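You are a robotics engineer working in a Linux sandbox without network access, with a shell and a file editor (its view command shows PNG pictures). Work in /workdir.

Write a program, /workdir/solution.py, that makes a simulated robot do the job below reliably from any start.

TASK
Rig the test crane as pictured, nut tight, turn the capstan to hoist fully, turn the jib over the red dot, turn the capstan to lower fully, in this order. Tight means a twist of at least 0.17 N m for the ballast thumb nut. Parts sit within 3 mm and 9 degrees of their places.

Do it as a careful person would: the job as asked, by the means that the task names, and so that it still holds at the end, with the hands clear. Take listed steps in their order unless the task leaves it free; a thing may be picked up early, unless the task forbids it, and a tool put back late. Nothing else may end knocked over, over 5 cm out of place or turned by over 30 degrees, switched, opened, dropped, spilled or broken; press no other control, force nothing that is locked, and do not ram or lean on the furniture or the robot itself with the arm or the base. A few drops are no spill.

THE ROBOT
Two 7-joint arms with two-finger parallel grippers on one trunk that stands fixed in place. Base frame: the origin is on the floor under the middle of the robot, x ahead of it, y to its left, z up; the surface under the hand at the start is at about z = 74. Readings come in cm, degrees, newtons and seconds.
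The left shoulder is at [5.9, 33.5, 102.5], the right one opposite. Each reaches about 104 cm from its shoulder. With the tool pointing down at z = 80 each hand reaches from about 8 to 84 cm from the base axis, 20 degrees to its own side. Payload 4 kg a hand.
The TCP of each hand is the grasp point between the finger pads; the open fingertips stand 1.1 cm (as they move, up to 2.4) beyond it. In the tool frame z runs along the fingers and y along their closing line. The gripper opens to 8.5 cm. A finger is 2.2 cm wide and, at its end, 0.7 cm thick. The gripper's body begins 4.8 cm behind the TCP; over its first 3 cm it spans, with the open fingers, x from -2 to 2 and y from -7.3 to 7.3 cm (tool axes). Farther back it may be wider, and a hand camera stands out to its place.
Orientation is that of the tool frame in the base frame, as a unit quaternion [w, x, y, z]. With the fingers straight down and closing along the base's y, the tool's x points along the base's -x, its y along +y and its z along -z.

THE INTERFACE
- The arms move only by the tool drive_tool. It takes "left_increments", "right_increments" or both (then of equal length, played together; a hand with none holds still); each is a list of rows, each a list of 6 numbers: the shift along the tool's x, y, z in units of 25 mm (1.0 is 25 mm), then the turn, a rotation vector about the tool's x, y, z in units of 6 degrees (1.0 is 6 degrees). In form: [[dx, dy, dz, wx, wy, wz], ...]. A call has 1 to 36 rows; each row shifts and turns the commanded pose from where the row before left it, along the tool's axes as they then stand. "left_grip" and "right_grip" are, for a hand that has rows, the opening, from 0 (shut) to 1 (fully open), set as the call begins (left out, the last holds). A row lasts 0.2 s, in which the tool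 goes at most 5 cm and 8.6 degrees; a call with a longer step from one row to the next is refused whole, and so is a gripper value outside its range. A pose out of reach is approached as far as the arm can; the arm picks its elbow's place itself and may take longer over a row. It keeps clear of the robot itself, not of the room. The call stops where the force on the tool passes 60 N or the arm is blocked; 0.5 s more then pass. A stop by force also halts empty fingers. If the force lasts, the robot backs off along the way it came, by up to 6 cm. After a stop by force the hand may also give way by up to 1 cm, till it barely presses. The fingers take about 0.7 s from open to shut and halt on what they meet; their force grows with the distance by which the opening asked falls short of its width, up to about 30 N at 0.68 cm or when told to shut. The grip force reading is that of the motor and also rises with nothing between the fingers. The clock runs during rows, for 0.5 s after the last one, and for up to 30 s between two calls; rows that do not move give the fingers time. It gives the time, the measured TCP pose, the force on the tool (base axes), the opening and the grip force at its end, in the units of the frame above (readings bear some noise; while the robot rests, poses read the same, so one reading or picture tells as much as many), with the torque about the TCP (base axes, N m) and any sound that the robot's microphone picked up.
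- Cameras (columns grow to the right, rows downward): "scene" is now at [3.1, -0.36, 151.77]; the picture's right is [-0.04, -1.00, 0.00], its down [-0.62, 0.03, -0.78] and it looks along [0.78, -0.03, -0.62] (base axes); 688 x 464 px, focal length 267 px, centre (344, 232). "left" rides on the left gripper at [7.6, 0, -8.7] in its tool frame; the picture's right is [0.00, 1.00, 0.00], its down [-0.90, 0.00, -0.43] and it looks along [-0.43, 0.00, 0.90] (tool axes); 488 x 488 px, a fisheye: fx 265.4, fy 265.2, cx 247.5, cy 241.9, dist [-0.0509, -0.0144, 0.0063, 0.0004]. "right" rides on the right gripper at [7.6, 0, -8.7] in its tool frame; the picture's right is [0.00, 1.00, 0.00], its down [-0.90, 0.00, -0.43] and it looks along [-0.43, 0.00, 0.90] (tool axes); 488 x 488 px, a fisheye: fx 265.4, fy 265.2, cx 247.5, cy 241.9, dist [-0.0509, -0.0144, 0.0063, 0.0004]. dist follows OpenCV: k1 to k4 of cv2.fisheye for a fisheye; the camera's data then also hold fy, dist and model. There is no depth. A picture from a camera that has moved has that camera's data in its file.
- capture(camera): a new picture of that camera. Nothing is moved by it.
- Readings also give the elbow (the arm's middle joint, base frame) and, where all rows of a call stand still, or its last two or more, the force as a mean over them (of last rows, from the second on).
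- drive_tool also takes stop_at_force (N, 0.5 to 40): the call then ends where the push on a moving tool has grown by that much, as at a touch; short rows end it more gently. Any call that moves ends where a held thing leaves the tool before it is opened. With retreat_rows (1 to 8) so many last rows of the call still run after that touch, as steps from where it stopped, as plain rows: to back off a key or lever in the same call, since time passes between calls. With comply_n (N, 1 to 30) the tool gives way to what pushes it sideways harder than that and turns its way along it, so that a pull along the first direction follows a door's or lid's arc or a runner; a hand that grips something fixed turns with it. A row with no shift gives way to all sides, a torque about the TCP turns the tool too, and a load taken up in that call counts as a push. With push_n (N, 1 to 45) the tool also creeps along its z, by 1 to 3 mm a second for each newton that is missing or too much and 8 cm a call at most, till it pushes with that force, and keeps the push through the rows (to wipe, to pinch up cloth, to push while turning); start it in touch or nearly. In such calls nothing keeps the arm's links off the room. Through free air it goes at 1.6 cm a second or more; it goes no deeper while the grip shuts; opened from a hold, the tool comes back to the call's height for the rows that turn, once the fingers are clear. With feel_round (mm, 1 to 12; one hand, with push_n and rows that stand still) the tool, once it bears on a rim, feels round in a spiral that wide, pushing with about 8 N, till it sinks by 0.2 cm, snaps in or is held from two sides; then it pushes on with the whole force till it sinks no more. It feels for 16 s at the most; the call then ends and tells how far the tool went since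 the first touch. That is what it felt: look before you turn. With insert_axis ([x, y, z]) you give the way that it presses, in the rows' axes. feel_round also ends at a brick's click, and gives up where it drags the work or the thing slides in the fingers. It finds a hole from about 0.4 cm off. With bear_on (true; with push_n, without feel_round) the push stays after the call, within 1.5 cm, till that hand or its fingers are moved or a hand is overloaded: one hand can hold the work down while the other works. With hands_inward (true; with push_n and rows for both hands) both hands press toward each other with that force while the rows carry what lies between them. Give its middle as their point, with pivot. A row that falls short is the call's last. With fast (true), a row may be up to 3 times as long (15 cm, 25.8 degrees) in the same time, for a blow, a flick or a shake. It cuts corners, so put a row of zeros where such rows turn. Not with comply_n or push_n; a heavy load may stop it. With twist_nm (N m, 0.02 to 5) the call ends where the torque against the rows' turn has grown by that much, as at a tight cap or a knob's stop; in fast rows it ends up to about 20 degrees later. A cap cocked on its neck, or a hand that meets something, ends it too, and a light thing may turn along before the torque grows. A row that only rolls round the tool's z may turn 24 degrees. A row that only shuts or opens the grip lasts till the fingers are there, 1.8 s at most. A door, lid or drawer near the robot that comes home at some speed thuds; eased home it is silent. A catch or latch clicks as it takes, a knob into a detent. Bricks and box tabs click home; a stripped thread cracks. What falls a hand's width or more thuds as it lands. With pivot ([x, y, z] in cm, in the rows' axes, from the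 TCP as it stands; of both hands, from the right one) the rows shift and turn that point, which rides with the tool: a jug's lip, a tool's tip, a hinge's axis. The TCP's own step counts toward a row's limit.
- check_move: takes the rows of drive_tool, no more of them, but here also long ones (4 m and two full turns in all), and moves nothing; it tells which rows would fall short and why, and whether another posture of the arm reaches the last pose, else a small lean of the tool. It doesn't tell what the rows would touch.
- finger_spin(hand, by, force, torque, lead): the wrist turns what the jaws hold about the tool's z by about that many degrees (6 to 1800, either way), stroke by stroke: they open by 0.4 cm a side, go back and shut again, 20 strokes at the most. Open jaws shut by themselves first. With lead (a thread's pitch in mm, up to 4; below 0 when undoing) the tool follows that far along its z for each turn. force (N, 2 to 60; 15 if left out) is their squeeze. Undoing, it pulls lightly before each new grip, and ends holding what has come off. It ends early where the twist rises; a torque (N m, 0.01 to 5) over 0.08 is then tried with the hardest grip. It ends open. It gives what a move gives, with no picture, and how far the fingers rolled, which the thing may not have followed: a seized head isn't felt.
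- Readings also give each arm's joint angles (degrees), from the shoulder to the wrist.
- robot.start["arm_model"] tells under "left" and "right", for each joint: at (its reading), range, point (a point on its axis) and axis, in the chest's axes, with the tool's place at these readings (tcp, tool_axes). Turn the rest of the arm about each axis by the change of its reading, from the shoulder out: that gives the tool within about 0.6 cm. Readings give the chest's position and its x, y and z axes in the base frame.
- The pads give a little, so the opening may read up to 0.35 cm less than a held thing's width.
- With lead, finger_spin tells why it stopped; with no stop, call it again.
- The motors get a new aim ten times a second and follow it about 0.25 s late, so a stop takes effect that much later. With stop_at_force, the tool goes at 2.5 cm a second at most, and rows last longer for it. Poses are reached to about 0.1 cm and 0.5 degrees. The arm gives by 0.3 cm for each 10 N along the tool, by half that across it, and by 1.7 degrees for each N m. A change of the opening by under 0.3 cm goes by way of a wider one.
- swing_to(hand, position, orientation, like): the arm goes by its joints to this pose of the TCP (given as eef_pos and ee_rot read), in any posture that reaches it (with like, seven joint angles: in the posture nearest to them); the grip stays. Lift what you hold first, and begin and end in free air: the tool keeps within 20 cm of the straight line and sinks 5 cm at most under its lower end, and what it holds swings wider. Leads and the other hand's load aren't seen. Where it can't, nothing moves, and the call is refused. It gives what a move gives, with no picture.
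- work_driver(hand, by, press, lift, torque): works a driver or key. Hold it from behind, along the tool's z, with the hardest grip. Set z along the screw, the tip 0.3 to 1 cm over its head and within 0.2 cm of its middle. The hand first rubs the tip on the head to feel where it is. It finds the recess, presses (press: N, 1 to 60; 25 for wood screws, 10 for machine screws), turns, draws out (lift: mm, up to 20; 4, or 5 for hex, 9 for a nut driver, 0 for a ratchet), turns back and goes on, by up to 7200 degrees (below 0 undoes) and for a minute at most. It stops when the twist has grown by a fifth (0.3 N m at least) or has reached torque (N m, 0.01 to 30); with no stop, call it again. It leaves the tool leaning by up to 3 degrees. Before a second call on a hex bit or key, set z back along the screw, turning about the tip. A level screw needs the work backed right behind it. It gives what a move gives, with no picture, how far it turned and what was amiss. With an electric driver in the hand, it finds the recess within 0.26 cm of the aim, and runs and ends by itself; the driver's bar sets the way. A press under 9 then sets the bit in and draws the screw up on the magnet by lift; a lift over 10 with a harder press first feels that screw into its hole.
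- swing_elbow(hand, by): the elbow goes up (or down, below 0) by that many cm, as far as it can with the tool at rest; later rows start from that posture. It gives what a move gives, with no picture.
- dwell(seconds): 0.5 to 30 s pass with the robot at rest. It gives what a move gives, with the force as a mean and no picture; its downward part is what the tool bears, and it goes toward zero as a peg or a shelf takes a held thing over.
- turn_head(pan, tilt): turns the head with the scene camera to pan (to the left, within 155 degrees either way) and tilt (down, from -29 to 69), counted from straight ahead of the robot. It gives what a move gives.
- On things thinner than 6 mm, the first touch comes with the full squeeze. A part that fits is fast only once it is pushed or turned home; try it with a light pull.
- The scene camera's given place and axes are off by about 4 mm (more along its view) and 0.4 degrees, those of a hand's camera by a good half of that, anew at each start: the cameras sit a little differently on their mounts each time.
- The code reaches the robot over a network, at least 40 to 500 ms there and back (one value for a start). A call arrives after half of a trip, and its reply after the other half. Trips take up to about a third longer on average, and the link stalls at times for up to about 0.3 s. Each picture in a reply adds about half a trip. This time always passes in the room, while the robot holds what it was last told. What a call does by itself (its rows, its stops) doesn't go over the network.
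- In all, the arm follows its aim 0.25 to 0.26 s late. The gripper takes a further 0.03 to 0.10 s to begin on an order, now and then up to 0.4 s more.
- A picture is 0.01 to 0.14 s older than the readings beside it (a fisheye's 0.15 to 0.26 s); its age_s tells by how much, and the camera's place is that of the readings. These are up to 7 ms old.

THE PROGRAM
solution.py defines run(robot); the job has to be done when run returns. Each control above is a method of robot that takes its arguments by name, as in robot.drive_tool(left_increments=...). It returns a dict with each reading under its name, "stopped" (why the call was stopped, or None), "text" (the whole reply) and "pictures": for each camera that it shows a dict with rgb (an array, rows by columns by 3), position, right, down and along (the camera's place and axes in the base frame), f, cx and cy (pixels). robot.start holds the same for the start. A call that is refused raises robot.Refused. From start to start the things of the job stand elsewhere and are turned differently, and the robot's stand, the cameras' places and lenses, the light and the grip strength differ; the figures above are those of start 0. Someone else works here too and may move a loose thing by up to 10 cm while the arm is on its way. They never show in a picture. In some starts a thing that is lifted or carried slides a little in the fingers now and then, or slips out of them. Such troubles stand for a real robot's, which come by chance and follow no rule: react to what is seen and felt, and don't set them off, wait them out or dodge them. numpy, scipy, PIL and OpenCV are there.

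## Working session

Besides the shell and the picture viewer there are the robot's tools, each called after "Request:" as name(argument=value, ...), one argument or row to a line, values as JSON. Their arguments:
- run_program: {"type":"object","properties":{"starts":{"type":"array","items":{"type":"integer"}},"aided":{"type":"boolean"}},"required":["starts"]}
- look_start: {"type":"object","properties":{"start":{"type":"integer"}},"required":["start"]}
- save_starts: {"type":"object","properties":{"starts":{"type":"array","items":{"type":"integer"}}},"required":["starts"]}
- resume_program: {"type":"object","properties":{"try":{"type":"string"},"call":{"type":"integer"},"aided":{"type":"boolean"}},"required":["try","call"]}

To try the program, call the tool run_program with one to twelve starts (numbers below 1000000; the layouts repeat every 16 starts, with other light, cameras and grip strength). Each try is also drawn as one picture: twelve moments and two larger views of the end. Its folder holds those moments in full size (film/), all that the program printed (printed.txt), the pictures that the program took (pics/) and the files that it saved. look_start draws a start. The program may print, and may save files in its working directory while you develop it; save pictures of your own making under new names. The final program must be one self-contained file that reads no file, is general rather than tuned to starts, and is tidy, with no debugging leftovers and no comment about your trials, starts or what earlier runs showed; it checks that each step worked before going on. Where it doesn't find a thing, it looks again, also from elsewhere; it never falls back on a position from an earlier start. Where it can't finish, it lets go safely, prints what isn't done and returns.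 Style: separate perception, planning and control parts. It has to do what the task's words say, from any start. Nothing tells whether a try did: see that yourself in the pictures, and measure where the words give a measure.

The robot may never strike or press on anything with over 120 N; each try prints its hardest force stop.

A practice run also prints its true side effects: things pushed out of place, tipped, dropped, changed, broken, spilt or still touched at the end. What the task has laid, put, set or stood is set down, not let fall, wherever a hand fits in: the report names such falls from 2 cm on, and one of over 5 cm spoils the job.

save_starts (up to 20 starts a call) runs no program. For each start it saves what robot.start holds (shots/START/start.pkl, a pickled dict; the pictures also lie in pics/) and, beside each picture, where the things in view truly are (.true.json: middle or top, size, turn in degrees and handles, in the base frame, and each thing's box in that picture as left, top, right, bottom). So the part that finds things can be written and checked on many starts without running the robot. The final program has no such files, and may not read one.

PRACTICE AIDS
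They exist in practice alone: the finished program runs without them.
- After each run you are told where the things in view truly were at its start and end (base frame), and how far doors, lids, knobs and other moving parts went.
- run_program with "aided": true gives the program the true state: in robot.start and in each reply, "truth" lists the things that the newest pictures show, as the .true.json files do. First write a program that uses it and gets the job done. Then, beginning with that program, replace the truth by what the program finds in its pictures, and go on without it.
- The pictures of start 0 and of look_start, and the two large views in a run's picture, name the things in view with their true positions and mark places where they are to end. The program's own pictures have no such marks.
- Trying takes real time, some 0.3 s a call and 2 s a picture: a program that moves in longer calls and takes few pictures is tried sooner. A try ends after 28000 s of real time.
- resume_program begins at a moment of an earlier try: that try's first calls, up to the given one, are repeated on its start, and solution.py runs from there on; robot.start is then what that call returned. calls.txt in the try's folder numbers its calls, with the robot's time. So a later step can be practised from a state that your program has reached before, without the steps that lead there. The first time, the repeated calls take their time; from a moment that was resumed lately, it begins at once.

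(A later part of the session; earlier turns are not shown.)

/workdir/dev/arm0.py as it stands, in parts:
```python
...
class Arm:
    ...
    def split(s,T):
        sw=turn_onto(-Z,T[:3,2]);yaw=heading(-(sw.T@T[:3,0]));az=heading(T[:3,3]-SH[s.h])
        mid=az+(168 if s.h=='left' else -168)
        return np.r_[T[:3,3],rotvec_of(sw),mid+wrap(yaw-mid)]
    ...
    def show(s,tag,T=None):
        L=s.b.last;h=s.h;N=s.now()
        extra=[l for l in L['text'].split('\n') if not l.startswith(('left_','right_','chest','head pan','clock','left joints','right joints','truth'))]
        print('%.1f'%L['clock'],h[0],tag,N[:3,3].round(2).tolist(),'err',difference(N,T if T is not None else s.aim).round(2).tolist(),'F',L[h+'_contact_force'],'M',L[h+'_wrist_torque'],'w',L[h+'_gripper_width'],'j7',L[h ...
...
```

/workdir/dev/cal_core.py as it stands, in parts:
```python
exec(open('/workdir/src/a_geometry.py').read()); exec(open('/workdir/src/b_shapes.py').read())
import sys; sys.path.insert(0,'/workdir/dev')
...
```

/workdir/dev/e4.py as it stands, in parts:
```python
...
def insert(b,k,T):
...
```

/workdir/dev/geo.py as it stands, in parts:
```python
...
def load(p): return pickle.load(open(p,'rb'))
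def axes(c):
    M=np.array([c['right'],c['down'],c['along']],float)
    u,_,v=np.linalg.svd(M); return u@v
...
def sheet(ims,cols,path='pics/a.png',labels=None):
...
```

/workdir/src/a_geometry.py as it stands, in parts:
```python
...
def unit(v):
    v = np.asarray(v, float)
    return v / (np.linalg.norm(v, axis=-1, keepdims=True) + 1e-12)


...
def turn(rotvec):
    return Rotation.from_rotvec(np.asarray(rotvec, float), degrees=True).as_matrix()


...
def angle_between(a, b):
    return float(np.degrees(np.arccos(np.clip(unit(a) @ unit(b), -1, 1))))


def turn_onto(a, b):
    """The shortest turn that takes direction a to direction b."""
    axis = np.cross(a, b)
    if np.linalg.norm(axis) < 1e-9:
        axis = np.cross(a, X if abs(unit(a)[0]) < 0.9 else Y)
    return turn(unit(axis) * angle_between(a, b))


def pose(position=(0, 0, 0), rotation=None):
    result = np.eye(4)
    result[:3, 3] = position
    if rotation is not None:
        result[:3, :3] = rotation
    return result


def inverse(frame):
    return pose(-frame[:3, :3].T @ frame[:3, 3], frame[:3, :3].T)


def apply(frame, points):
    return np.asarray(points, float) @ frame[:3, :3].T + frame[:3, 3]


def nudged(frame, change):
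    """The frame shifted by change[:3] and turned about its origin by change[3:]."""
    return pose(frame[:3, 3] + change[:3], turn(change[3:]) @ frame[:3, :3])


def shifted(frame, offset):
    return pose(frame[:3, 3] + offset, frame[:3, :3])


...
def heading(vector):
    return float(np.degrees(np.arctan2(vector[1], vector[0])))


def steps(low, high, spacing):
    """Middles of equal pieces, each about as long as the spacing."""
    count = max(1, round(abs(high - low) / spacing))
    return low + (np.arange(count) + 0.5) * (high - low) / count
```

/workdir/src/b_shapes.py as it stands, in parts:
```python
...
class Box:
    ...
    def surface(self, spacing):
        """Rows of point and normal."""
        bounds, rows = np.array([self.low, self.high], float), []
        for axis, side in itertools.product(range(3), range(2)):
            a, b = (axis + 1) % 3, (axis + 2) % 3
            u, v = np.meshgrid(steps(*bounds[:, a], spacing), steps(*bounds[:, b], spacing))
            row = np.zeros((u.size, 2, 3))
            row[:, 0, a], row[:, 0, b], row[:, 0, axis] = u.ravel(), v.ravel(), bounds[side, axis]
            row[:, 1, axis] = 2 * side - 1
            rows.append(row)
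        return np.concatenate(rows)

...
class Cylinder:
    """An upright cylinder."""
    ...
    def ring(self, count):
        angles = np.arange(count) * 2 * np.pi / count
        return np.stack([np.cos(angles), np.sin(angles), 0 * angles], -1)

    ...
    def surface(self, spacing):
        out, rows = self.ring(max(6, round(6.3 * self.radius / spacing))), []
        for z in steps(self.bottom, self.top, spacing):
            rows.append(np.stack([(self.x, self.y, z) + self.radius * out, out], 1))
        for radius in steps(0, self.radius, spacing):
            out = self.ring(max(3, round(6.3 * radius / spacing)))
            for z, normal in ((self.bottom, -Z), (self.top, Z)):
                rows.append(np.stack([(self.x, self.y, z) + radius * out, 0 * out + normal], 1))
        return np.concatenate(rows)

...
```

View /workdir/pics/a.png

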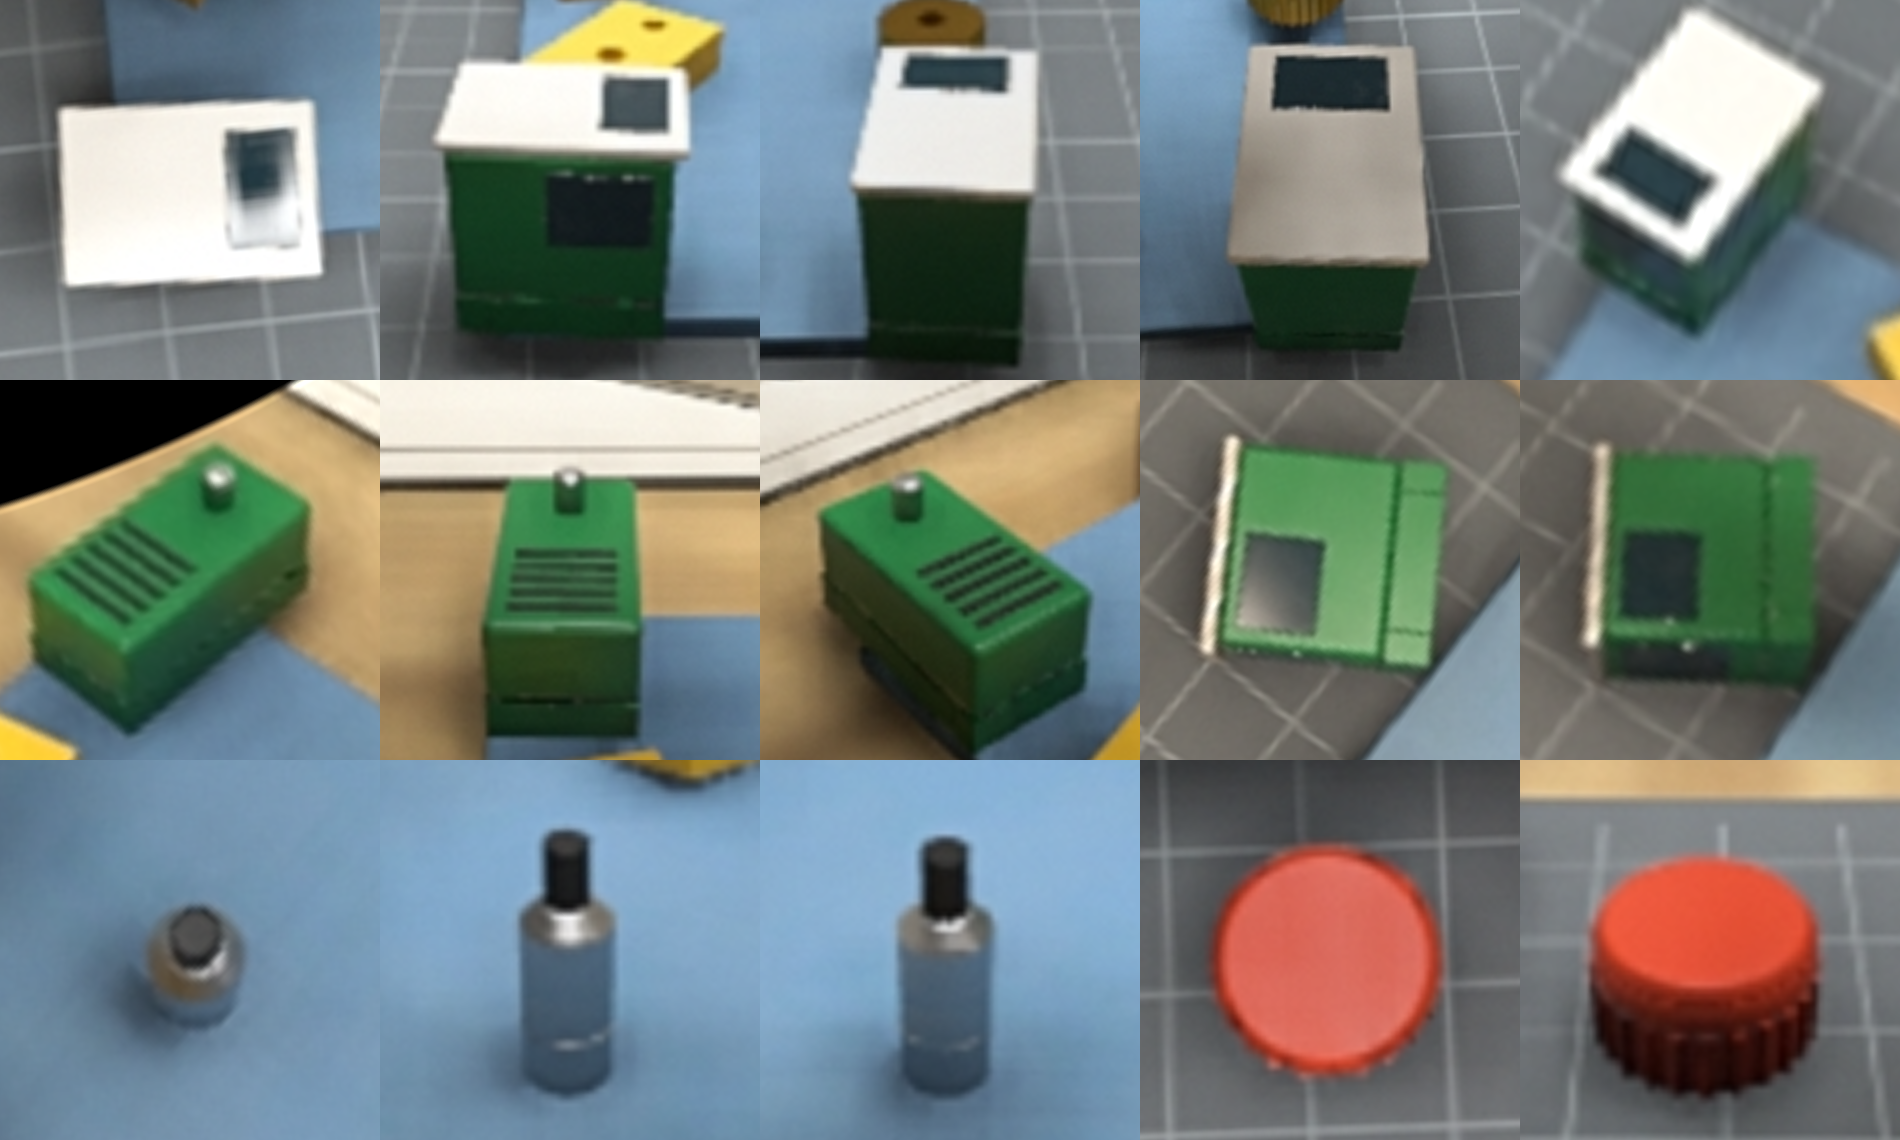

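```bash
cd /workdir; python3 - <<'E'
s=open('src/b_shapes.py').read()
s=s.replace('''        """Rows of point and normal."""
        bounds, rows = np.array([self.low, self.high], float), []''','''        """Rows of point and normal; the normal is as long as the patch is large."""
        bounds, rows = np.array([self.low, self.high], float), []
        size = bounds[1] - bounds[0]''')
s=s.replace("row[:, 1, axis] = 2 * side - 1\n","row[:, 1, axis] = (2 * side - 1) * size[a] * size[b] / u.size\n")
s=s.replace('''        for z in steps(self.bottom, self.top, spacing):
            rows.append(np.stack([(self.x, self.y, z) + self.radius * out, out], 1))
        for radius in steps(0, self.radius, spacing):
            out = self.ring(max(3, round(6.3 * radius / spacing)))
            for z, normal in ((self.bottom, -Z), (self.top, Z)):
                rows.append(np.stack([(self.x, self.y, z) + radius * out, 0 * out + normal], 1))
''','''        heights, radii = steps(self.bottom, self.top, spacing), steps(0, self.radius, spacing)
        area = 6.3 * self.radius * (self.top - self.bottom) / len(out) / len(heights)
        for z in heights:
            rows.append(np.stack([(self.x, self.y, z) + self.radius * out, area * out], 1))
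        for radius in radii:
            out = self.ring(max(3, round(6.3 * radius / spacing)))
            area = 6.3 * radius * self.radius / len(radii) / len(out)
            for z, normal in ((self.bottom, -Z), (self.top, Z)):
                rows.append(np.stack([(self.x, self.y, z) + radius * out, 0 * out + area * normal], 1))
''')
s=s.rstrip('\n')+'''


class Slanted:
    """A box that stands in a frame of its own."""

    def __init__(self, frame, box):
        self.frame, self.back, self.box = frame, inverse(frame), box
        self.colour, self.outlined = box.colour, box.outlined

    def carried(self, rows):
        rows = rows @ self.frame[:3, :3].T
        rows[:, 0] += self.frame[:3, 3]
        return rows

    def blocks(self, origin, offsets):
        return self.box.blocks(apply(self.back, origin), offsets @ self.frame[:3, :3])

    def edges(self, eye, spacing):
        return self.carried(self.box.edges(apply(self.back, eye), spacing))

    def surface(self, spacing):
        return self.carried(self.box.surface(spacing))

    def corners(self):
        return apply(self.frame, self.box.corners())

    def contains(self, points, margin=0.0):
        return self.box.contains(apply(self.back, points), margin)


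class Shape:
    """Solids that belong together. rests are the directions that can point up when it lies still;
    period is the turn about its z after which it is the same again (0 if it is round)."""

    def __init__(self, name, solids, spacing, colour="", rests=(Z,), period=360):
        self.name, self.solids, self.spacing = name, solids, spacing
        self.colour, self.rests, self.period = colour, unit(rests), period
        self.corners = np.concatenate([solid.corners() for solid in solids])
        self.bounds = Box(self.corners.min(0), self.corners.max(0))
        self.middle = (self.bounds.low + self.bounds.high) / 2
        self.radius = np.linalg.norm(self.corners - self.middle, axis=1).max()
        patches, colours = [], []
        for solid in solids:
            rows = solid.surface(1.5 * spacing)
            outside = rows[:, 0] + 0.005 * unit(rows[:, 1])
            bare = ~np.any([other.contains(outside) for other in solids], 0)
            patches.append(rows[bare])
            colours += [solid.colour] * bare.sum()
        self.patches, self.colours = np.concatenate(patches), np.array(colours)

    def blocks(self, origin, offsets):
        entry = self.bounds.blocks(origin, offsets)
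        near = np.isfinite(entry)
        if near.any():
            entry[near] = np.min([solid.blocks(origin, offsets[near]) for solid in self.solids], 0)
        return entry

    def outline(self, eye):
        """Points and tangents of the edges that show from the eye, and which of them are rims."""
        solids = [solid for solid in self.solids if solid.outlined]
        edges = [solid.edges(eye, self.spacing) for solid in solids]
        owners = np.repeat([id(solid) for solid in solids], [len(rows) for rows in edges])
        rows = np.concatenate(edges)
        toward = unit(eye - rows[:, 0])
        facing = np.einsum("nfi,ni->nf", rows[:, 2:], toward)
        rim = (facing.max(1) > 0) & (facing.min(1) < 0)
        shown = rim | (facing.min(1) > 0.25)
        for solid in self.solids:
            test = shown & (owners != id(solid))
            shown[test] = solid.blocks(eye, rows[test, 0] + 0.06 * toward[test] - eye) > 1
        return rows[shown, 0], rows[shown, 1], rim[shown]


@dataclass(eq=False)
class Thing:
    shape: Shape
    pose: np.ndarray

    @property
    def middle(self):
        return apply(self.pose, self.shape.middle)

    @property
    def tilt(self):
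        return angle_between(self.pose[:3, 2], Z)

    @property
    def corners(self):
        return apply(self.pose, self.shape.corners)

    def blocks(self, origin, offsets):
        return self.shape.blocks(apply(inverse(self.pose), origin), offsets @ self.pose[:3, :3])

    def moved(self, change):
        """The thing shifted by change[:3] and turned about its middle by change[3:]."""
        around = pose(self.middle)
        return Thing(self.shape, nudged(around, change) @ inverse(around) @ self.pose)


def fingertip(width):
    """How far the fingertips stand beyond the TCP at this opening."""
    return min(2.39, np.sqrt(5.715 ** 2 - (width / 2 - 0.49) ** 2) - 3.234)


def gripper(width):
    """Boxes round the fingers and the gripper's body, in the tool frame."""
    tip, boxes = fingertip(width), [Box((-2.6, -6.6, -7.8), (2.6, 6.6, -4.6))]
    for side in (-1, 1):
        for x, inner, outer, back, front in ((1.15, 0, 0.8, 1.7, 0), (1.15, 0, 1.7, 3.8, 1.7),
                                             (2.0, -0.3, 3.2, 7.5, 3.7)):
            y = sorted(side * (width / 2 + np.array([inner, outer])))
            boxes.append(Box((-x, y[0], tip - back), (x, y[1], tip - front)))
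    return boxes


WRIST_BACK = 31.0
WRIST = [Cylinder(0, 0, -16, -7.8, 4.3), Cylinder(0, 0, -WRIST_BACK - 6, -16, 5.5),
         Box((0, -4, -15), (10.5, 4, -7.2))]
NOMINAL_MOUNT = pose((7.6, 0, -8.7), np.array([Y, unit([-0.9026, 0, -0.4304]), unit([-0.4304, 0, 0.9026])]).T)

TABLE = 74.0
DECK_HEIGHT = 6.68
PLATE_HEIGHT = 1.3
JIB_REACH = 14.8
CAPSTAN = np.array([-3.4, 0, 0])
STUD = np.array([-8.98, 0, 0])

# The crane's turning part: origin on the deck over the pivot, x along the jib.
CRANE = Shape("crane", [
    Box((-10.64, -5.155, -0.48), (4.94, 5.155, 0), "green"),
    Box((0.12, 3.10, 0), (3.85, 4.47, 0.74), "black"),
    Box((1.53, -4.36, 0), (3.86, -3.00, 0.72), "black"),
    Cylinder(CAPSTAN[0], 0, 0, 2.45, 1.8, outlined=False),
    Cylinder(CAPSTAN[0], 0, 2.45, 2.56, 1.8, "white"),
    Cylinder(CAPSTAN[0], 0, 2.56, 3.28, 0.684),
    Cylinder(CAPSTAN[0], 0, 3.28, 4.12, 0.265),
    Cylinder(STUD[0], 0, 0, 4.38, 0.26),
    Cylinder(STUD[0], 1.99, 0, 3.48, 0.226),
    Cylinder(STUD[0], -1.99, 0, 3.48, 0.226),
    Box((1.0, -1.4, 0), (3.6, 1.4, 2.2), outlined=False),
    Slanted(pose((2.7, 0, 1), turn(Y * 34)), Box((-1.25, -1.3, 0), (1.25, 1.3, 22.3), outlined=False)),
], 0.3, "green")
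# What stands still under it, in the same frame while the jib is at home.
SITE = Shape("test site", [
    Box((-17.5, -10, -DECK_HEIGHT), (17.5, 17, PLATE_HEIGHT - DECK_HEIGHT)),
    Box((-7, -6.5, PLATE_HEIGHT - DECK_HEIGHT), (7, 6.5, -0.5), outlined=False),
], 0.7)
ROPE = Shape("rope", [Box((JIB_REACH - 0.9, -0.9, -4), (JIB_REACH + 0.9, 0.9, 19))], 0.7)
HOOK = Shape("hook block", [Box((-0.5, -0.5, -0.75), (0.5, 0.5, 0.75), "yellow")], 0.15, "yellow")
DOT = Shape("red dot", [Cylinder(0, 0, 0, 0.02, 2.35, "red")], 0.3, "red", period=0)
BOARD = Shape("parts board", [Box((-12.5, -10.5, 0), (12.5, 10.5, 0.6), "blue")], 0.6, "blue", period=180)
LEAFLET = Shape("leaflet", [
    Slanted(pose((-9.65, 0, 0), turn(Y * 20)), Box((0, -21, 0), (0.05, 21, 28.2), "print")),
], 1.0, "print")

SLAB = Shape("ballast slab", [
    Box((-1.5, -2.9, 0), (1.5, 2.9, 1.2), "yellow"),
    *(Cylinder(0, y, -0.01, 1.21, radius) for y, radius in ((-2, 0.29), (0, 0.34), (2, 0.29))),
], 0.22, "yellow", rests=(Z, X, Y), period=180)
NUT = Shape("thumb nut", [
    Cylinder(0, 0, 0.55, 1.5, 1.2, "yellow"),
    Cylinder(0, 0, 0, 0.55, 0.6, "yellow"),
    Cylinder(0, 0, -0.01, 1.51, 0.3),
], 0.15, "yellow", rests=(Z, -Z, X, (0.68, 0, 0.74)), period=0)
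HOOD = Shape("engine hood", [
    Box((-2.5, -1.25, 0), (2.5, 1.25, 2.45), "green"),
    Box((-2.05, -0.86, 2.45), (-0.22, 0.86, 2.46), "striped"),
    Cylinder(1.25, 0, 2.45, 3.2, 0.26, "not green"),
], 0.22, "green", rests=(Z, (0.21, 0, -0.98), X, -X, Y, -Y))
STACK = Shape("exhaust stack", [
    Cylinder(0, 0, 0, 2.62, 0.64, "dim"),
    Cylinder(0, 0, 2.62, 2.94, 0.45, outlined=False),
    Cylinder(0, 0, 2.94, 3.8, 0.29, "black"),
], 0.13, "black", rests=(Z, X), period=0)
CAB = Shape("cab", [
    Box((-1.775, -1.25, 0), (1.775, 1.25, 3.75), "green"),
    Box((-1.87, -1.33, 3.75), (1.99, 1.33, 3.97), "white"),
    Box((0.63, -0.89, 3.97), (1.69, 0.89, 3.98), "black"),
    Box((-0.2, -1.26, 2.1), (1.5, 1.26, 3.4), "not green"),
    Box((1.775, -1.0, 1.55), (1.785, 1.0, 3.45), "not green"),
], 0.22, "green", rests=(Z, -Z, X, -X, Y, -Y))
KNOB = Shape("capstan knob", [Cylinder(0, 0, 0, 1.8, 1.48, "red")], 0.18, "red", rests=(Z, X), period=0)
PARTS = (SLAB, NUT, HOOD, STACK, CAB, KNOB)
'''
open('src/b_shapes.py','w').write(s)
E
cat > src/c_vision.py <<'E'


# =============================================================================
# Perception: pictures, and the fitting of shapes to them.
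# =============================================================================


def ramp(value, zero, one):
    return np.clip((value - zero) / (one - zero), 0, 1)


def colour_evidence(rgb):
    """For each colour of the shapes, how much each pixel speaks for it (above 0) or against it."""
    image = cv2.GaussianBlur(rgb.astype(np.float32), (0, 0), 0.6) + 2
    red, green, blue = image.transpose(2, 0, 1)
    light = image.mean(2)
    hue, warmth = (green - blue) / np.maximum(red - blue, 1), (red - blue) / red
    pallor = image.min(2) / image.max(2)
    around = cv2.medianBlur(light.clip(0, 255).astype(np.uint8), 41) + np.float32(2)
    contrast = cv2.GaussianBlur(np.abs(light - cv2.GaussianBlur(light, (0, 0), 1.5)), (0, 0), 1.5) / light
    yellow = ramp(hue + warmth, 1.13, 1.27) * ramp(warmth, 0.12, 0.2) * ramp(hue, 0.4, 0.5) * ramp(hue, 1.25, 1.1)
    greenness = ramp((green - np.maximum(red, blue)) / (green + 6), 0.03, 0.13)
    paper = cv2.dilate(ramp(pallor, 0.6, 0.7) * ramp(light, 130, 170), np.ones((9, 9)))
    return {
        "": 0 * light,
        "yellow": 2 * yellow - 1,
        "red": 2 * ramp(hue, 0.35, 0.2) * ramp((red - green) / (red + 10), 0.25, 0.4) - 1,
        "green": 2 * greenness - 1,
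        "not green": 0.5 - greenness,
        "blue": 2 * ramp((blue - red) / (blue + 10), 0.08, 0.2) - 1,
        "white": ramp(pallor, 0.55, 0.7) * ramp(light / around, 0.9, 1.3) * 1.5 - 0.5 - greenness,
        "black": 2 * ramp(light / around, 0.8, 0.5) * ramp(pallor, 0.3, 0.5) - 1,
        "dim": ramp(light / around, 1.0, 0.8) - 0.5 - greenness - yellow,
        "striped": 2 * ramp(contrast, 0.02, 0.07) - 1,
        "print": 2 * paper * cv2.dilate(ramp(contrast, 0.03, 0.08), np.ones((11, 11))) - 1,
    }


def edge_evidence(image):
    """The edge through each pixel, as a vector at twice the angle of its normal and at most 1 long."""
    soft = cv2.GaussianBlur(image, (0, 0), 0.7)
    dx, dy = cv2.Sobel(soft, -1, 1, 0, scale=1 / 8), cv2.Sobel(soft, -1, 0, 1, scale=1 / 8)
    energy = (dx * dx + dy * dy).sum(2)
    doubled = np.stack([(dx * dx - dy * dy).sum(2), 2 * (dx * dy).sum(2)], -1)
    return doubled / (energy + 0.03 ** 2)[..., None]


def lookup(image, pixels, blend=cv2.INTER_LINEAR):
    pixels = np.asarray(pixels, np.float32)
    return cv2.remap(image, pixels[..., 0], pixels[..., 1], blend, borderMode=cv2.BORDER_REPLICATE)


@dataclass
class Mount:
    """Where a camera sits on what carries it."""
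    frame: np.ndarray


class View:
    """A picture and the pose of the camera's carrier; width is the opening of the fingers in it."""

    def __init__(self, picture, carrier, mount, width=None):
        self.carrier, self.mount = carrier, mount
        self.focal = np.array([picture["f"], picture.get("fy", picture["f"])])
        self.centre = np.array([picture["cx"], picture["cy"]])
        self.fisheye = picture["dist"] if picture.get("model") == "fisheye" else None
        self.image = picture["rgb"].astype(np.float32) / 255
        self.colours, self.edges = colour_evidence(picture["rgb"]), edge_evidence(self.image)
        self.fingers = [] if width is None else [Thing(Shape("gripper", gripper(width), 9.0), carrier)]

    @property
    def frame(self):
        return self.carrier @ self.mount.frame

    @property
    def eye(self):
        return self.frame[:3, 3]

    def project(self, points):
        local = apply(inverse(self.frame), points)
        if self.fisheye is None:
            return self.centre + self.focal * local[..., :2] / np.maximum(local[..., 2:], 1e-3)
        radial = np.linalg.norm(local[..., :2], axis=-1, keepdims=True) + 1e-9
        angle = np.minimum(np.arctan2(radial, local[..., 2:]), 1.3)
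        bent = angle * np.polyval([*self.fisheye[::-1], 1], angle * angle)
        return self.centre + self.focal * bent * local[..., :2] / radial

    def sees(self, points, things=()):
        """Which of the points lie in the picture, hidden neither by the fingers nor by the things."""
        pixels = self.project(points)
        seen = ((pixels > 4) & (pixels < np.array(self.image.shape[1::-1]) - 5)).all(-1)
        if self.fisheye is not None:
            seen &= np.linalg.norm(pixels - self.centre, axis=-1) < 0.95 * self.focal[0]
        offsets = points - self.eye
        offsets = offsets - 0.08 * unit(offsets)
        for thing in [*self.fingers, *things]:
            if seen.any():
                seen[seen] = thing.blocks(self.eye, offsets[seen]) > 1
        return seen

    def outline(self, thing, others):
        """The thing's edge points that show here, their normals in the picture, and which are rims."""
        points, tangents, rim = thing.shape.outline(apply(inverse(thing.pose), self.eye))
        points, ahead = apply(thing.pose, points), apply(thing.pose, points + 0.01 * tangents)
        seen = self.sees(points, others)
        along = unit(self.project(ahead[seen]) - self.project(points[seen]))
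        return points[seen], along[:, ::-1] * (-1, 1), rim[seen]

    def find_edges(self, pixels, normals, reach):
        """How far along its normal the best edge lies from each pixel, and how strong it is."""
        offsets = np.arange(-reach - 1, reach + 1.01, 0.5)
        lines = pixels[:, None] + offsets[:, None] * normals[:, None]
        beside = normals[:, None, ::-1] * (-1, 1)
        profiles = np.mean([lookup(self.image, lines + k * beside, cv2.INTER_CUBIC) for k in (-1, 0, 1)], 0)
        slope = 2 * np.linalg.norm(ndimage.gaussian_filter1d(profiles, 1.0, 1, order=1, mode="nearest"), axis=-1)
        before, here, after = slope[:, :-2], slope[:, 1:-1], slope[:, 2:]
        merit = ((here >= before) & (here > after)) * here * np.exp(-(offsets[1:-1] / reach) ** 2)
        best = np.arange(len(pixels)), merit.argmax(1)
        fraction = (before - after)[best] / np.minimum((before - 2 * here + after)[best], -1e-9) / 2
        return offsets[1:-1][best[1]] + fraction.clip(-1, 1) / 2, here[best] * (merit[best] > 0)


@dataclass
class Match:
    """How well pictures bear out a thing: an overall score, and the shares of its own colour
    and of its rim that were found."""
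    thing: Thing
    score: float
    colour: float
    rim: float
    shown: float


def rate(thing, view, others, offsets):
    """For the thing shifted by each offset: the evidence of its colours (cm2), that of its main colour
    alone and that of its edges (cm); then the area, the main colour's area and the length that show."""
    shape = thing.shape
    points, normals = apply(thing.pose, shape.patches[:, 0]), shape.patches[:, 1] @ thing.pose[:3, :3].T
    areas = (normals * unit(view.eye - points)).sum(1).clip(0)
    whole = areas.sum()
    areas[areas > 0] *= view.sees(points[areas > 0], [thing, *others])
    found = dict.fromkeys(("", shape.colour), np.zeros(len(offsets)))
    for colour in set(shape.colours[areas > 0]) - {""}:
        mine = (shape.colours == colour) & (areas > 0)
        found[colour] = lookup(view.colours[colour], view.project(points[mine] + offsets[:, None])) @ areas[mine]
    points, normals, rim = view.outline(thing, others)
    edges = np.zeros((len(offsets), len(points)))
    if len(points):
        doubled = np.stack([normals[:, 0] ** 2 - normals[:, 1] ** 2, 2 * normals.prod(1)], -1)
        edges = (lookup(view.edges, view.project(points + offsets[:, None])) * doubled).sum(-1)
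    score = sum(found.values()) + 0.8 * shape.spacing * (edges - 0.25 * rim).sum(1)
    return score, (found[shape.colour], areas[shape.colours == shape.colour].sum()), \
        (edges[:, rim].sum(1), rim.sum()), areas.sum() / whole


def judge(thing, views, others):
    scores, colours, rims, shown = zip(*(rate(thing, view, others, np.zeros((1, 3))) for view in views))
    colour, rim = (sum(found[0] for found, _ in pairs) / (sum(size for _, size in pairs) + 1e-6)
                   for pairs in (colours, rims))
    return Match(thing, float(sum(scores)[0]), (colour + 1) / 2, rim, float(np.mean(shown)))


def slack(shift, height, tilt, yaw):
    """How far a pose may be off, as standard deviations along and about the base's axes."""
    return np.array([shift, shift, height, tilt, tilt, yaw], float)


def adjust(things, slacks, views, others, reaches, mount=None, axes=np.eye(3)):
    """Shift and turn the things, and the mount if one is given, till their outlines lie on the edges
    in the views. reaches says how far off edges are looked for in each round (pixels)."""
    count = len(things) + (mount is not None)
    spread = np.concatenate([*slacks, *([slack(0.3, 0.3, 0.5, 0.5)] if mount else [])])
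    gone, six_axes = np.zeros(6 * count), np.kron(np.eye(2), axes)
    for reach in reaches:
        slopes, gaps, weights = [np.zeros((0, 6 * count))], [np.zeros(0)], [np.zeros(0)]
        for view, (index, thing) in itertools.product(views, enumerate(things)):
            points, normals, rim = view.outline(thing, [*others, *things[:index], *things[index + 1:]])
            if not len(points):
                continue
            pixels = view.project(points)
            gap, strength = view.find_edges(pixels, normals, reach)
            pull = np.stack([((view.project(points + 0.01 * axis) - pixels) * normals).sum(1) * 100
                             for axis in (X, Y, Z)], -1)
            slope = np.zeros((len(points), count, 6))
            slope[:, index] = np.c_[pull, np.radians(np.cross(points - thing.middle, pull))] @ six_axes
            if mount is not None:
                slope[:, -1] = -np.c_[pull, np.radians(np.cross(points - view.eye, pull))] \
                    @ np.kron(np.eye(2), view.carrier[:3, :3])
            slopes.append(slope.reshape(len(points), -1))
            gaps.append(gap)
            weights.append(ramp(strength, 0.006, 0.04) * np.where(rim, 1.0, 0.4))
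        slope, gap, weight = map(np.concatenate, (slopes, gaps, weights))
        change = np.zeros(6 * count)
        for _ in range(8):
            trust = weight / (1 + ((gap - slope @ change) / (reach / 5)) ** 2)
            change = np.linalg.solve(slope.T @ (slope * trust[:, None]) + np.diag(spread ** -2),
                                     slope.T @ (trust * gap) - gone / spread ** 2)
        gone += change
        things = [thing.moved(six_axes @ part) for thing, part in zip(things, change.reshape(-1, 6))]
        if mount is not None:
            mount.frame = nudged(mount.frame, change[-6:])
    return things


def grid(span, spacing):
    """Level offsets that cover a square."""
    ticks = np.arange(-round(span / spacing), round(span / spacing) + 1) * spacing
    return np.stack(np.meshgrid(ticks, ticks, 0.0, indexing="ij"), -1).reshape(-1, 3)


def slide(thing, view, others, span):
    """The level shift of the thing that the view bears out best, and its score."""
    for spacing in (max(span / 6, thing.shape.spacing), thing.shape.spacing / 2):
        offsets = grid(span, spacing)
        scores = rate(thing, view, others, offsets)[0]
        thing, span = Thing(thing.shape, shifted(thing.pose, offsets[scores.argmax()])), 0.7 * spacing
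    return thing, scores.max()


def blobs(view, colour, centre, span, height, known):
    """Middles and areas of the patches of a colour, as they fall on a level at that height,
    save for those that the known things account for."""
    points = grid(span, 0.2) + (centre[0], centre[1], height)
    side = round(np.sqrt(len(points)))
    marked = lookup(view.colours[colour], view.project(points).reshape(side, side, 2)).ravel() > 0
    marked[marked] = view.sees(points[marked])
    for thing in known:
        marked[marked] = np.isinf(thing.blocks(view.eye, points[marked] - view.eye))
    image = cv2.morphologyEx(marked.reshape(side, side).astype(np.uint8), cv2.MORPH_OPEN, np.ones((2, 2)))
    labels, count = ndimage.label(cv2.dilate(image, np.ones((3, 3))))
    labels = (labels * image).ravel()
    areas = np.bincount(labels, minlength=count + 1)
    middles = np.stack([np.bincount(labels, column, count + 1) for column in points.T], -1)
    return [(middles[i] / areas[i], areas[i] * 0.04) for i in np.argsort(-areas) if i and areas[i]]
E
```

```text
(no output)
```

```bash
cd /workdir; cat > src/d_world.py <<'E'


# =============================================================================
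# Perception: what stands where on the table.
# =============================================================================


def laid(shape, rotation, eye, toward, ground):
    """The shape so turned, lying on the ground with its middle on the sight line from the eye."""
    lift = -((shape.corners - shape.middle) @ rotation[2]).min()
    middle = eye + (toward - eye) * (ground + lift - eye[2]) / (toward[2] - eye[2])
    return Thing(shape, pose(middle - rotation @ shape.middle, rotation))


def resting_turns(shape, spacing=15):
    for up in shape.rests:
        if abs(up[2]) > 0.999:
            period = shape.period
        else:
            period = 180 if shape in (SLAB, KNOB) else 360
        yield [turn(Z * yaw) @ turn_onto(up, Z) for yaw in range(0, max(period, 1), spacing)]


def guesses(shapes, view, spot, span, ground, others, count):
    """The few resting poses of the shapes near a spot that fit the view best."""
    found = []
    for shape in shapes:
        for turns in resting_turns(shape):
            tried = [slide(laid(shape, rotation, view.eye, spot, ground), view, others, span) for rotation in turns]
            scores = np.array([score for _, score in tried])
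            peaks = (scores >= np.roll(scores, 1)) & (scores >= np.roll(scores, -1))
            found += [tried[i] for i in np.flatnonzero(peaks)]
    return [thing for thing, _ in sorted(found, key=lambda pair: -pair[1])[:count]]


class World:
    """The things found so far. fitted holds the parts on the crane, with poses in its frame."""

    def __init__(self):
        self.crane = self.site = self.dot = self.board = self.leaflet = None
        self.fitted, self.loose = [], []

    def on_crane(self, thing):
        return Thing(thing.shape, self.crane.pose @ thing.pose)

    def rig(self):
        return [self.crane, *map(self.on_crane, self.fitted)] if self.crane else []

    def fixtures(self):
        return self.rig() + [thing for thing in (self.site, self.board, self.leaflet) if thing]

    def obstacles(self):
        return self.fixtures() + self.loose + [Thing(ROPE, self.crane.pose)]

    def ground(self, points):
        """Height of the surface under each point."""
        points = np.atleast_2d(points)
        heights = np.full(len(points), TABLE)
        for thing in filter(None, (self.board, self.site, self.crane)):
            slab = thing.shape.solids[0]
            local = apply(inverse(thing.pose), points)
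            over = ((local[:, :2] > slab.low[:2]) & (local[:, :2] < slab.high[:2])).all(1)
            if thing is self.crane:
                over &= local[:, 2] > -1
            heights[over] = thing.pose[2, 3] + slab.high[2]
        return heights

    def ground_seen(self, eye, spot):
        """Height of the surface on which a small thing lies that shows toward the spot."""
        line = eye + np.outer((TABLE + 1 + np.arange(8, -0.1, -0.2) - eye[2]) / (spot[2] - eye[2]), spot - eye)
        heights = self.ground(line)
        return heights[np.argmax(line[:, 2] <= heights + 1.1)]

    def lies_level(self, part):
        """Whether the part's foot is on one surface, not across an edge."""
        corners = part.corners
        foot = corners[corners[:, 2] < corners[:, 2].min() + 0.3]
        return np.ptp(self.ground(np.r_[foot, [part.middle]])) < 0.1


def find_fixture(shape, view, height, others):
    """A large thing whose foot is at that height, anywhere on the table; None if it doesn't show."""
    matches = []
    level = height + shape.middle[2] * (shape is not CRANE)
    for spot, area in blobs(view, shape.colour, (65, 0), 55, level, others)[:3]:
        if area > 40:
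            base = height + shape.bounds.low[2]
            toward = spot + Z * (shape.middle[2] if shape is CRANE else 0)
            eye = toward + 100 * Z
            for guess in guesses([shape], view, toward, 7, base, others, 3):
                thing, = adjust([guess], [slack(2, 0.05, 0.05, 8)], [view], others, (5, 3, 2))
                matches.append(judge(thing, [view], others))
    return max((match for match in matches if match.colour > 0.5), key=lambda match: match.score, default=None)


def fit_part(guess, views, world, others):
    """The guess made exact. It is kept level unless it lies across an edge or clearly leans."""
    ground = world.ground(guess.middle)[0]
    guess = Thing(guess.shape, shifted(guess.pose, Z * (ground - guess.corners[:, 2].min())))
    level, = adjust([guess], [slack(0.6, 0.1, 0.3, 10)], views, others, (5, 3, 2))
    free, = adjust([level], [slack(0.6, 0.5, 12, 10)], views, others, (4, 4, 3, 2))
    level, free = judge(level, views, others), judge(free, views, others)
    margin = 0.1 if world.lies_level(level.thing) else 0.0
    return free if free.score > level.score + margin * abs(level.score) else level


def is_convincing(match):
    return match.colour > 0.6 and match.rim > 0.45 and match.shown > 0.6


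def recognise(colour, views, spot, area, world, others):
    """The part that best explains a patch of colour in the first view."""
    shapes = [shape for shape in PARTS if shape.colour == colour]
    span = 2.0 if colour == "black" else 0.5 + 0.35 * np.sqrt(area)
    ground = world.ground_seen(views[0].eye, spot)
    tried = guesses(shapes, views[0], spot, span, ground, others, 6)
    return max((fit_part(guess, views, world, others) for guess in tried), key=lambda match: match.score)
E
cat > dev/lib.py <<'E'
import sys,time,glob,json,pickle
sys.path.insert(0,'/workdir/dev')
for _f in sorted(glob.glob('/workdir/src/[a-g]_*.py')): exec(compile(open(_f).read(),_f,'exec'))
import geo
def cam_frame(c): return pose(c['position'],geo.axes(c).T)
def mkview(d,mount=None):
    if d.get('model')!='fisheye': return View(d,cam_frame(d),Mount(np.eye(4)))
    return View(d,cam_frame(d)@inverse(NOMINAL_MOUNT),mount or Mount(NOMINAL_MOUNT),d.get('width',8.5))
def T_(t): return t['things'] if isinstance(t,dict) else t
NAMES={SLAB:'ballast slab',NUT:'ballast thumb nut',HOOD:'engine hood',STACK:'exhaust stack',CAB:'crane cab',KNOB:'capstan knob'}
def draw(view,things,crop=None,N=488,others=()):
    im=(view.image*255).astype(np.uint8);k=1;c=np.zeros(2)
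    if crop is not None:
        uv=view.project(crop.corners);c=(uv.min(0)+uv.max(0))/2;h=(uv.max(0)-uv.min(0)).max()/2*1.2+8;k=N/2/h
        A=np.array([[k,0,N/2-k*c[0]],[0,k,N/2-k*c[1]]]);im=cv2.warpAffine(im,A,(N,N),flags=cv2.INTER_CUBIC);c=A[:,2]
    im=np.ascontiguousarray(im)
    for t in things:
        p,n,rim=view.outline(t,[o for o in others if o is not t])
        for a in view.project(p): cv2.circle(im,tuple(int(x) for x in np.round((a*k+c)*8)),5 if crop is None else 8,(255,0,255),-1,cv2.LINE_AA,3)
    return im
E
cat > dev/t_scene.py <<'E'
exec(open('/workdir/dev/lib.py').read())
ims=[]
for f in sorted(glob.glob('runs/007_*/scene.pkl')):
    d=geo.load(f);v=mkview(d);t0=time.time();T=T_(d['truth'])
    c=find_fixture(CRANE,v,TABLE+DECK_HEIGHT,[]);t1=time.time()
    b=find_fixture(BOARD,v,TABLE,[c.thing]);t2=time.time()
    l=find_fixture(LEAFLET,v,TABLE,[c.thing,b.thing,Thing(SITE,c.thing.pose)]);t3=time.time()
    print(f[5:17],np.round([t1-t0,t2-t1,t3-t2],1))
    for m,nm,key in((c,'jib','pivot'),(b,'crane parts board','centre'),(l,'leaflet','centre')):
        t=[x for x in T if x['name']==nm]
        if m: print('  ',nm,m.thing.pose[:3,3].round(1),round(heading(m.thing.pose[:3,0]),1),np.round([m.score,m.colour,m.rim,m.shown],2),t and (t[0][key],t[0].get('yaw')))
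    ims.append(draw(v,[m.thing for m in(c,b,l) if m])[20:380,120:600])
geo.sheet(ims,4)
E
python3 dev/t_scene.py
```

```text
007_start10/ [2.2 1.1 1. ]
   jib [ 61.9 -17.9  80.7] -90.7 [140.17   0.99   0.66   0.89] ([62.5, -17.5, 80.7], None)
   crane parts board [65.9 14.  74. ] -0.7 [308.9    0.84   0.63   1.  ] []
   leaflet [93.4 -4.  74. ] 0.7 [8.6372e+02 8.6000e-01 7.1000e-01 1.0000e+00] []
007_start11/ [1.9 0.9 1.4]
   jib [ 62.8 -27.6  80.7] -90.3 [143.68   0.98   0.7    0.9 ] ([62.5, -27.5, 80.7], None)
   crane parts board [66.6  4.6 74. ] 0.1 [391.55   0.9    0.89   1.  ] []
   leaflet [ 95.5 -10.7  74. ] 0.1 [9.4681e+02 8.9000e-01 7.7000e-01 1.0000e+00] []
007_start13/ [2.1 0.9 1.6]
   jib [ 63.3 -12.2  80.7] -90.0 [132.81   0.98   0.61   0.88] ([62.5, -12.5, 80.7], None)
   crane parts board [60.3 21.2 74. ] 166.9 [3.2213e+02 9.0000e-01 1.0000e-01 1.0000e+00] []
   leaflet [94.6  4.  74. ] -1.7 [9.9271e+02 9.1000e-01 7.5000e-01 1.0000e+00] []
007_start4/s [1.9 1.8 1.6]
   jib [ 57.6 -22.9  80.7] -90.2 [147.99   1.     0.67   0.9 ] ([57.5, -22.5, 80.7], None)
   crane parts board [61.2  9.3 74. ] 0.3 [339.44   0.85   0.66   1.  ] []
   leaflet [95.4  1.5 74. ] -0.9 [8.5259e+02 8.8000e-01 1.8000e-01 1.0000e+00] []
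007_start7/s [2.  1.  1.8]
   jib [ 62.  -11.5  80.7] -89.9 [145.5    0.99   0.69   0.88] ([62.5, -12.5, 80.7], None)
   crane parts board [66.1 20.6 74. ] -0.2 [330.49   0.85   0.75   1.  ] []
   leaflet [95.4  6.8 74. ] -0.4 [1.03666e+03 9.30000e-01 7.50000e-01 1.00000e+00] []
007_start8/s [2.1 1.1 2.7]
   jib [ 58.1 -12.2  80.7] -89.0 [150.92   0.99   0.7    0.89] ([57.5, -12.5, 80.7], None)
   crane parts board [61.6 19.8 74. ] 0.2 [362.65   0.89   0.59   1.  ] []
   leaflet [98.9  9.  74. ] 1.7 [9.8261e+02 9.4000e-01 1.9000e-01 1.0000e+00] []
007_start9/s [2.4 1.5 1.9]
   jib [ 58.  -17.9  80.7] -89.9 [151.13   1.     0.72   0.89] ([57.5, -17.5, 80.7], None)
   crane parts board [61.6 14.2 74. ] 0.2 [365.08   0.89   0.67   1.  ] []
   leaflet [94.7 -2.7 74. ] -4.1 [8.6521e+02 8.8000e-01 2.4000e-01 1.0000e+00] []
```

View /workdir/pics/a.png

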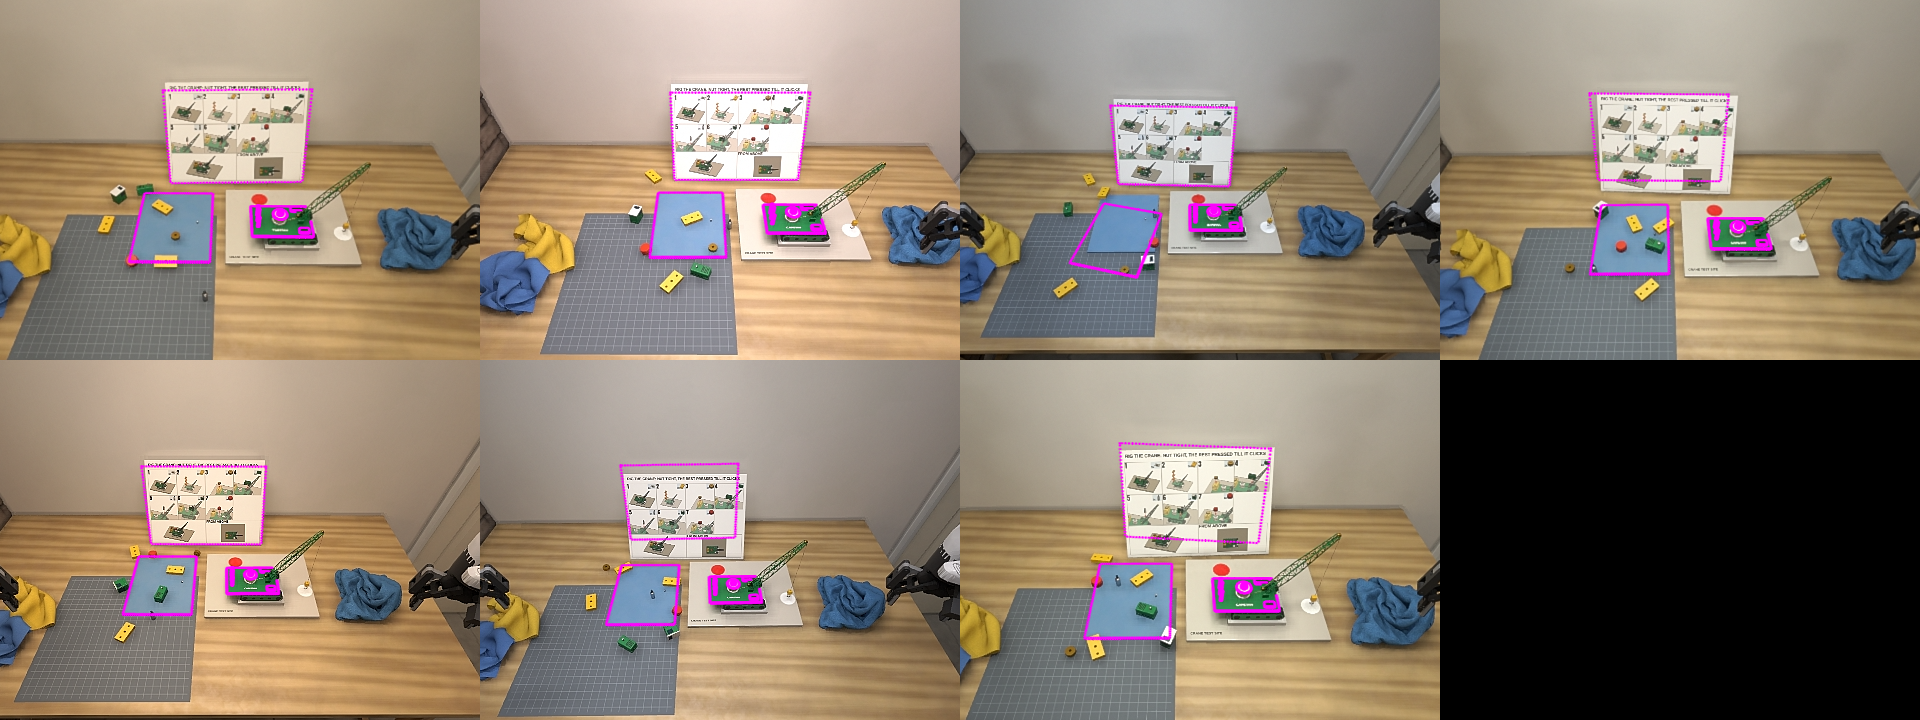

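```bash
cd /workdir; cat > dev/tmp.py <<'E'
exec(open('/workdir/dev/lib.py').read())
# blue statistics of board and mat
out=[]
for s in list(range(32))+[36,37,38,52]:
    st=geo.load(f'shots/{s}/start.pkl');T=json.load(open(f'shots/{s}/pics/000_scene.true.json'))['things']
    p=[t for t in T if t['name']=='jib'][0]['pivot']
    for cam in('scene','left'):
        d=st['pictures'][cam];im=cv2.GaussianBlur(d['rgb'].astype('f4'),(0,0),.6)+2;r,g,b=im.transpose(2,0,1);f=(b-r)/(b+10)
        v=mkview(d)
        B=grid(8,1)+(p[0]+3.5,p[1]+32,74.6);M=grid(4,1)+(p[0]-17,p[1]+36,74)
        o=[]
        for P in(B,M):
            ok=v.sees(P);o.append(np.median(lookup(f,v.project(P[ok])[None])) if ok.sum()>20 else np.nan)
        out.append(o)
out=np.array(out);print(np.sort(out[:,0]).round(2)[:20],np.sort(-out[:,1]).round(2)[:20])
# leaflet geometry
for f in sorted(glob.glob('runs/007_*/scene.pkl'))[:5]:
    d=geo.load(f);v=mkview(d);res=[]
    init={'10':(93.4,-4),'11':(95.5,-10.7),'13':(94.6,4),'4':(89.5,-.5),'7':(95.4,6.8)}[f.split('start')[1].split('/')[0]]
    for lean in(10,13,16,18,20,23):
      for L in(28.2,29,29.7,30.4):
        S=Shape('l',[Slanted(pose((-9.65,0,0),turn(Y*lean)),Box((0,-21,0),(.05,21,L),'print'))],1.,'print')
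        t,=adjust([Thing(S,pose((*init,74)))],[slack(2,.05,.05,5)],[v],[],(4,3,2))
        p,n,r=v.outline(t,[]);g,s=v.find_edges(v.project(p),n,2);res.append((round(float(np.mean(np.minimum(abs(g),1))),2),lean,L))
    print(sorted(res)[:5])
E
python3 dev/tmp.py
```

```text
[0.17 0.18 0.2  0.21 0.22 0.23 0.24 0.24 0.25 0.25 0.27 0.27 0.27 0.27
 0.27 0.27 0.27 0.28 0.28 0.28] [-0.17 -0.16 -0.14 -0.13 -0.13 -0.12 -0.12 -0.12 -0.11 -0.11 -0.11 -0.1
 -0.09 -0.09 -0.09 -0.08 -0.08 -0.08 -0.07 -0.07]
[(0.4, 20, 30.4), (0.44, 23, 29), (0.45, 10, 29.7), (0.45, 10, 30.4), (0.45, 13, 28.2)]
[(0.3, 23, 30.4), (0.35, 18, 29.7), (0.36, 16, 29), (0.44, 18, 29), (0.45, 20, 29.7)]
[(0.37, 20, 30.4), (0.41, 10, 29.7), (0.41, 23, 28.2), (0.41, 23, 29), (0.42, 10, 30.4)]
[(0.42, 23, 29.7), (0.43, 20, 29), (0.43, 20, 29.7), (0.44, 13, 29.7), (0.46, 10, 30.4)]
[(0.32, 20, 30.4), (0.33, 23, 29), (0.34, 10, 29.7), (0.35, 23, 30.4), (0.4, 10, 30.4)]
```

```bash
cd /workdir; cat > dev/tmp.py <<'E'
exec(open('/workdir/dev/lib.py').read())
out=[]
for s in list(range(32))+[36,37,38,52]:
    st=geo.load(f'shots/{s}/start.pkl');T=json.load(open(f'shots/{s}/pics/000_scene.true.json'))['things']
    p=[t for t in T if t['name']=='jib'][0]['pivot']
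    for cam in('scene','left'):
        d=st['pictures'][cam];im=cv2.GaussianBlur(d['rgb'].astype('f4'),(0,0),.6)+2;r,g,b=im.transpose(2,0,1);f=(b-r)/(b+10)
        light=im.mean(2);pal=im.min(2)/im.max(2)
        w1=np.median(f[(pal>.7)&(light>np.percentile(light[light<240],90))&(light<240)])
        w2=np.median(f[(pal>.6)&(light>20)&(light<240)])
        v=mkview(d)
        B=grid(8,1)+(p[0]+3.5,p[1]+32,74.6);M=grid(4,1)+(p[0]-17,p[1]+36,74)
        o=[]
        for P in(B,M):
            ok=v.sees(P);o.append(np.median(lookup(f,v.project(P[ok])[None])) if ok.sum()>20 else np.nan)
        out.append(o+[w1,w2])
out=np.array(out)
for o in(out[::2],out[1::2]):
  for k in(2,3): print(np.sort(o[:,0]-o[:,k]).round(2)[:10],-np.sort(-o[:,1]+o[:,k]).round(2)[:10])
E
python3 dev/tmp.py
```

```text
[0.35 0.36 0.36 0.36 0.37 0.37 0.37 0.37 0.37 0.37] [0.17 0.16 0.16 0.16 0.16 0.16 0.16 0.16 0.15 0.14]
[0.42 0.43 0.43 0.43 0.43 0.44 0.44 0.45 0.45 0.45] [0.2  0.2  0.2  0.2  0.2  0.2  0.2  0.19 0.19 0.19]
[0.01 0.03 0.23 0.25 0.31 0.34 0.35 0.36 0.37 0.37] [0.36 0.36 0.33 0.31 0.23 0.23 0.22 0.22 0.21 0.2 ]
[0.3  0.32 0.33 0.34 0.35 0.36 0.36 0.36 0.37 0.37] [0.32 0.22 0.21 0.2  0.2  0.19 0.19 0.19 0.18 0.18]
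```

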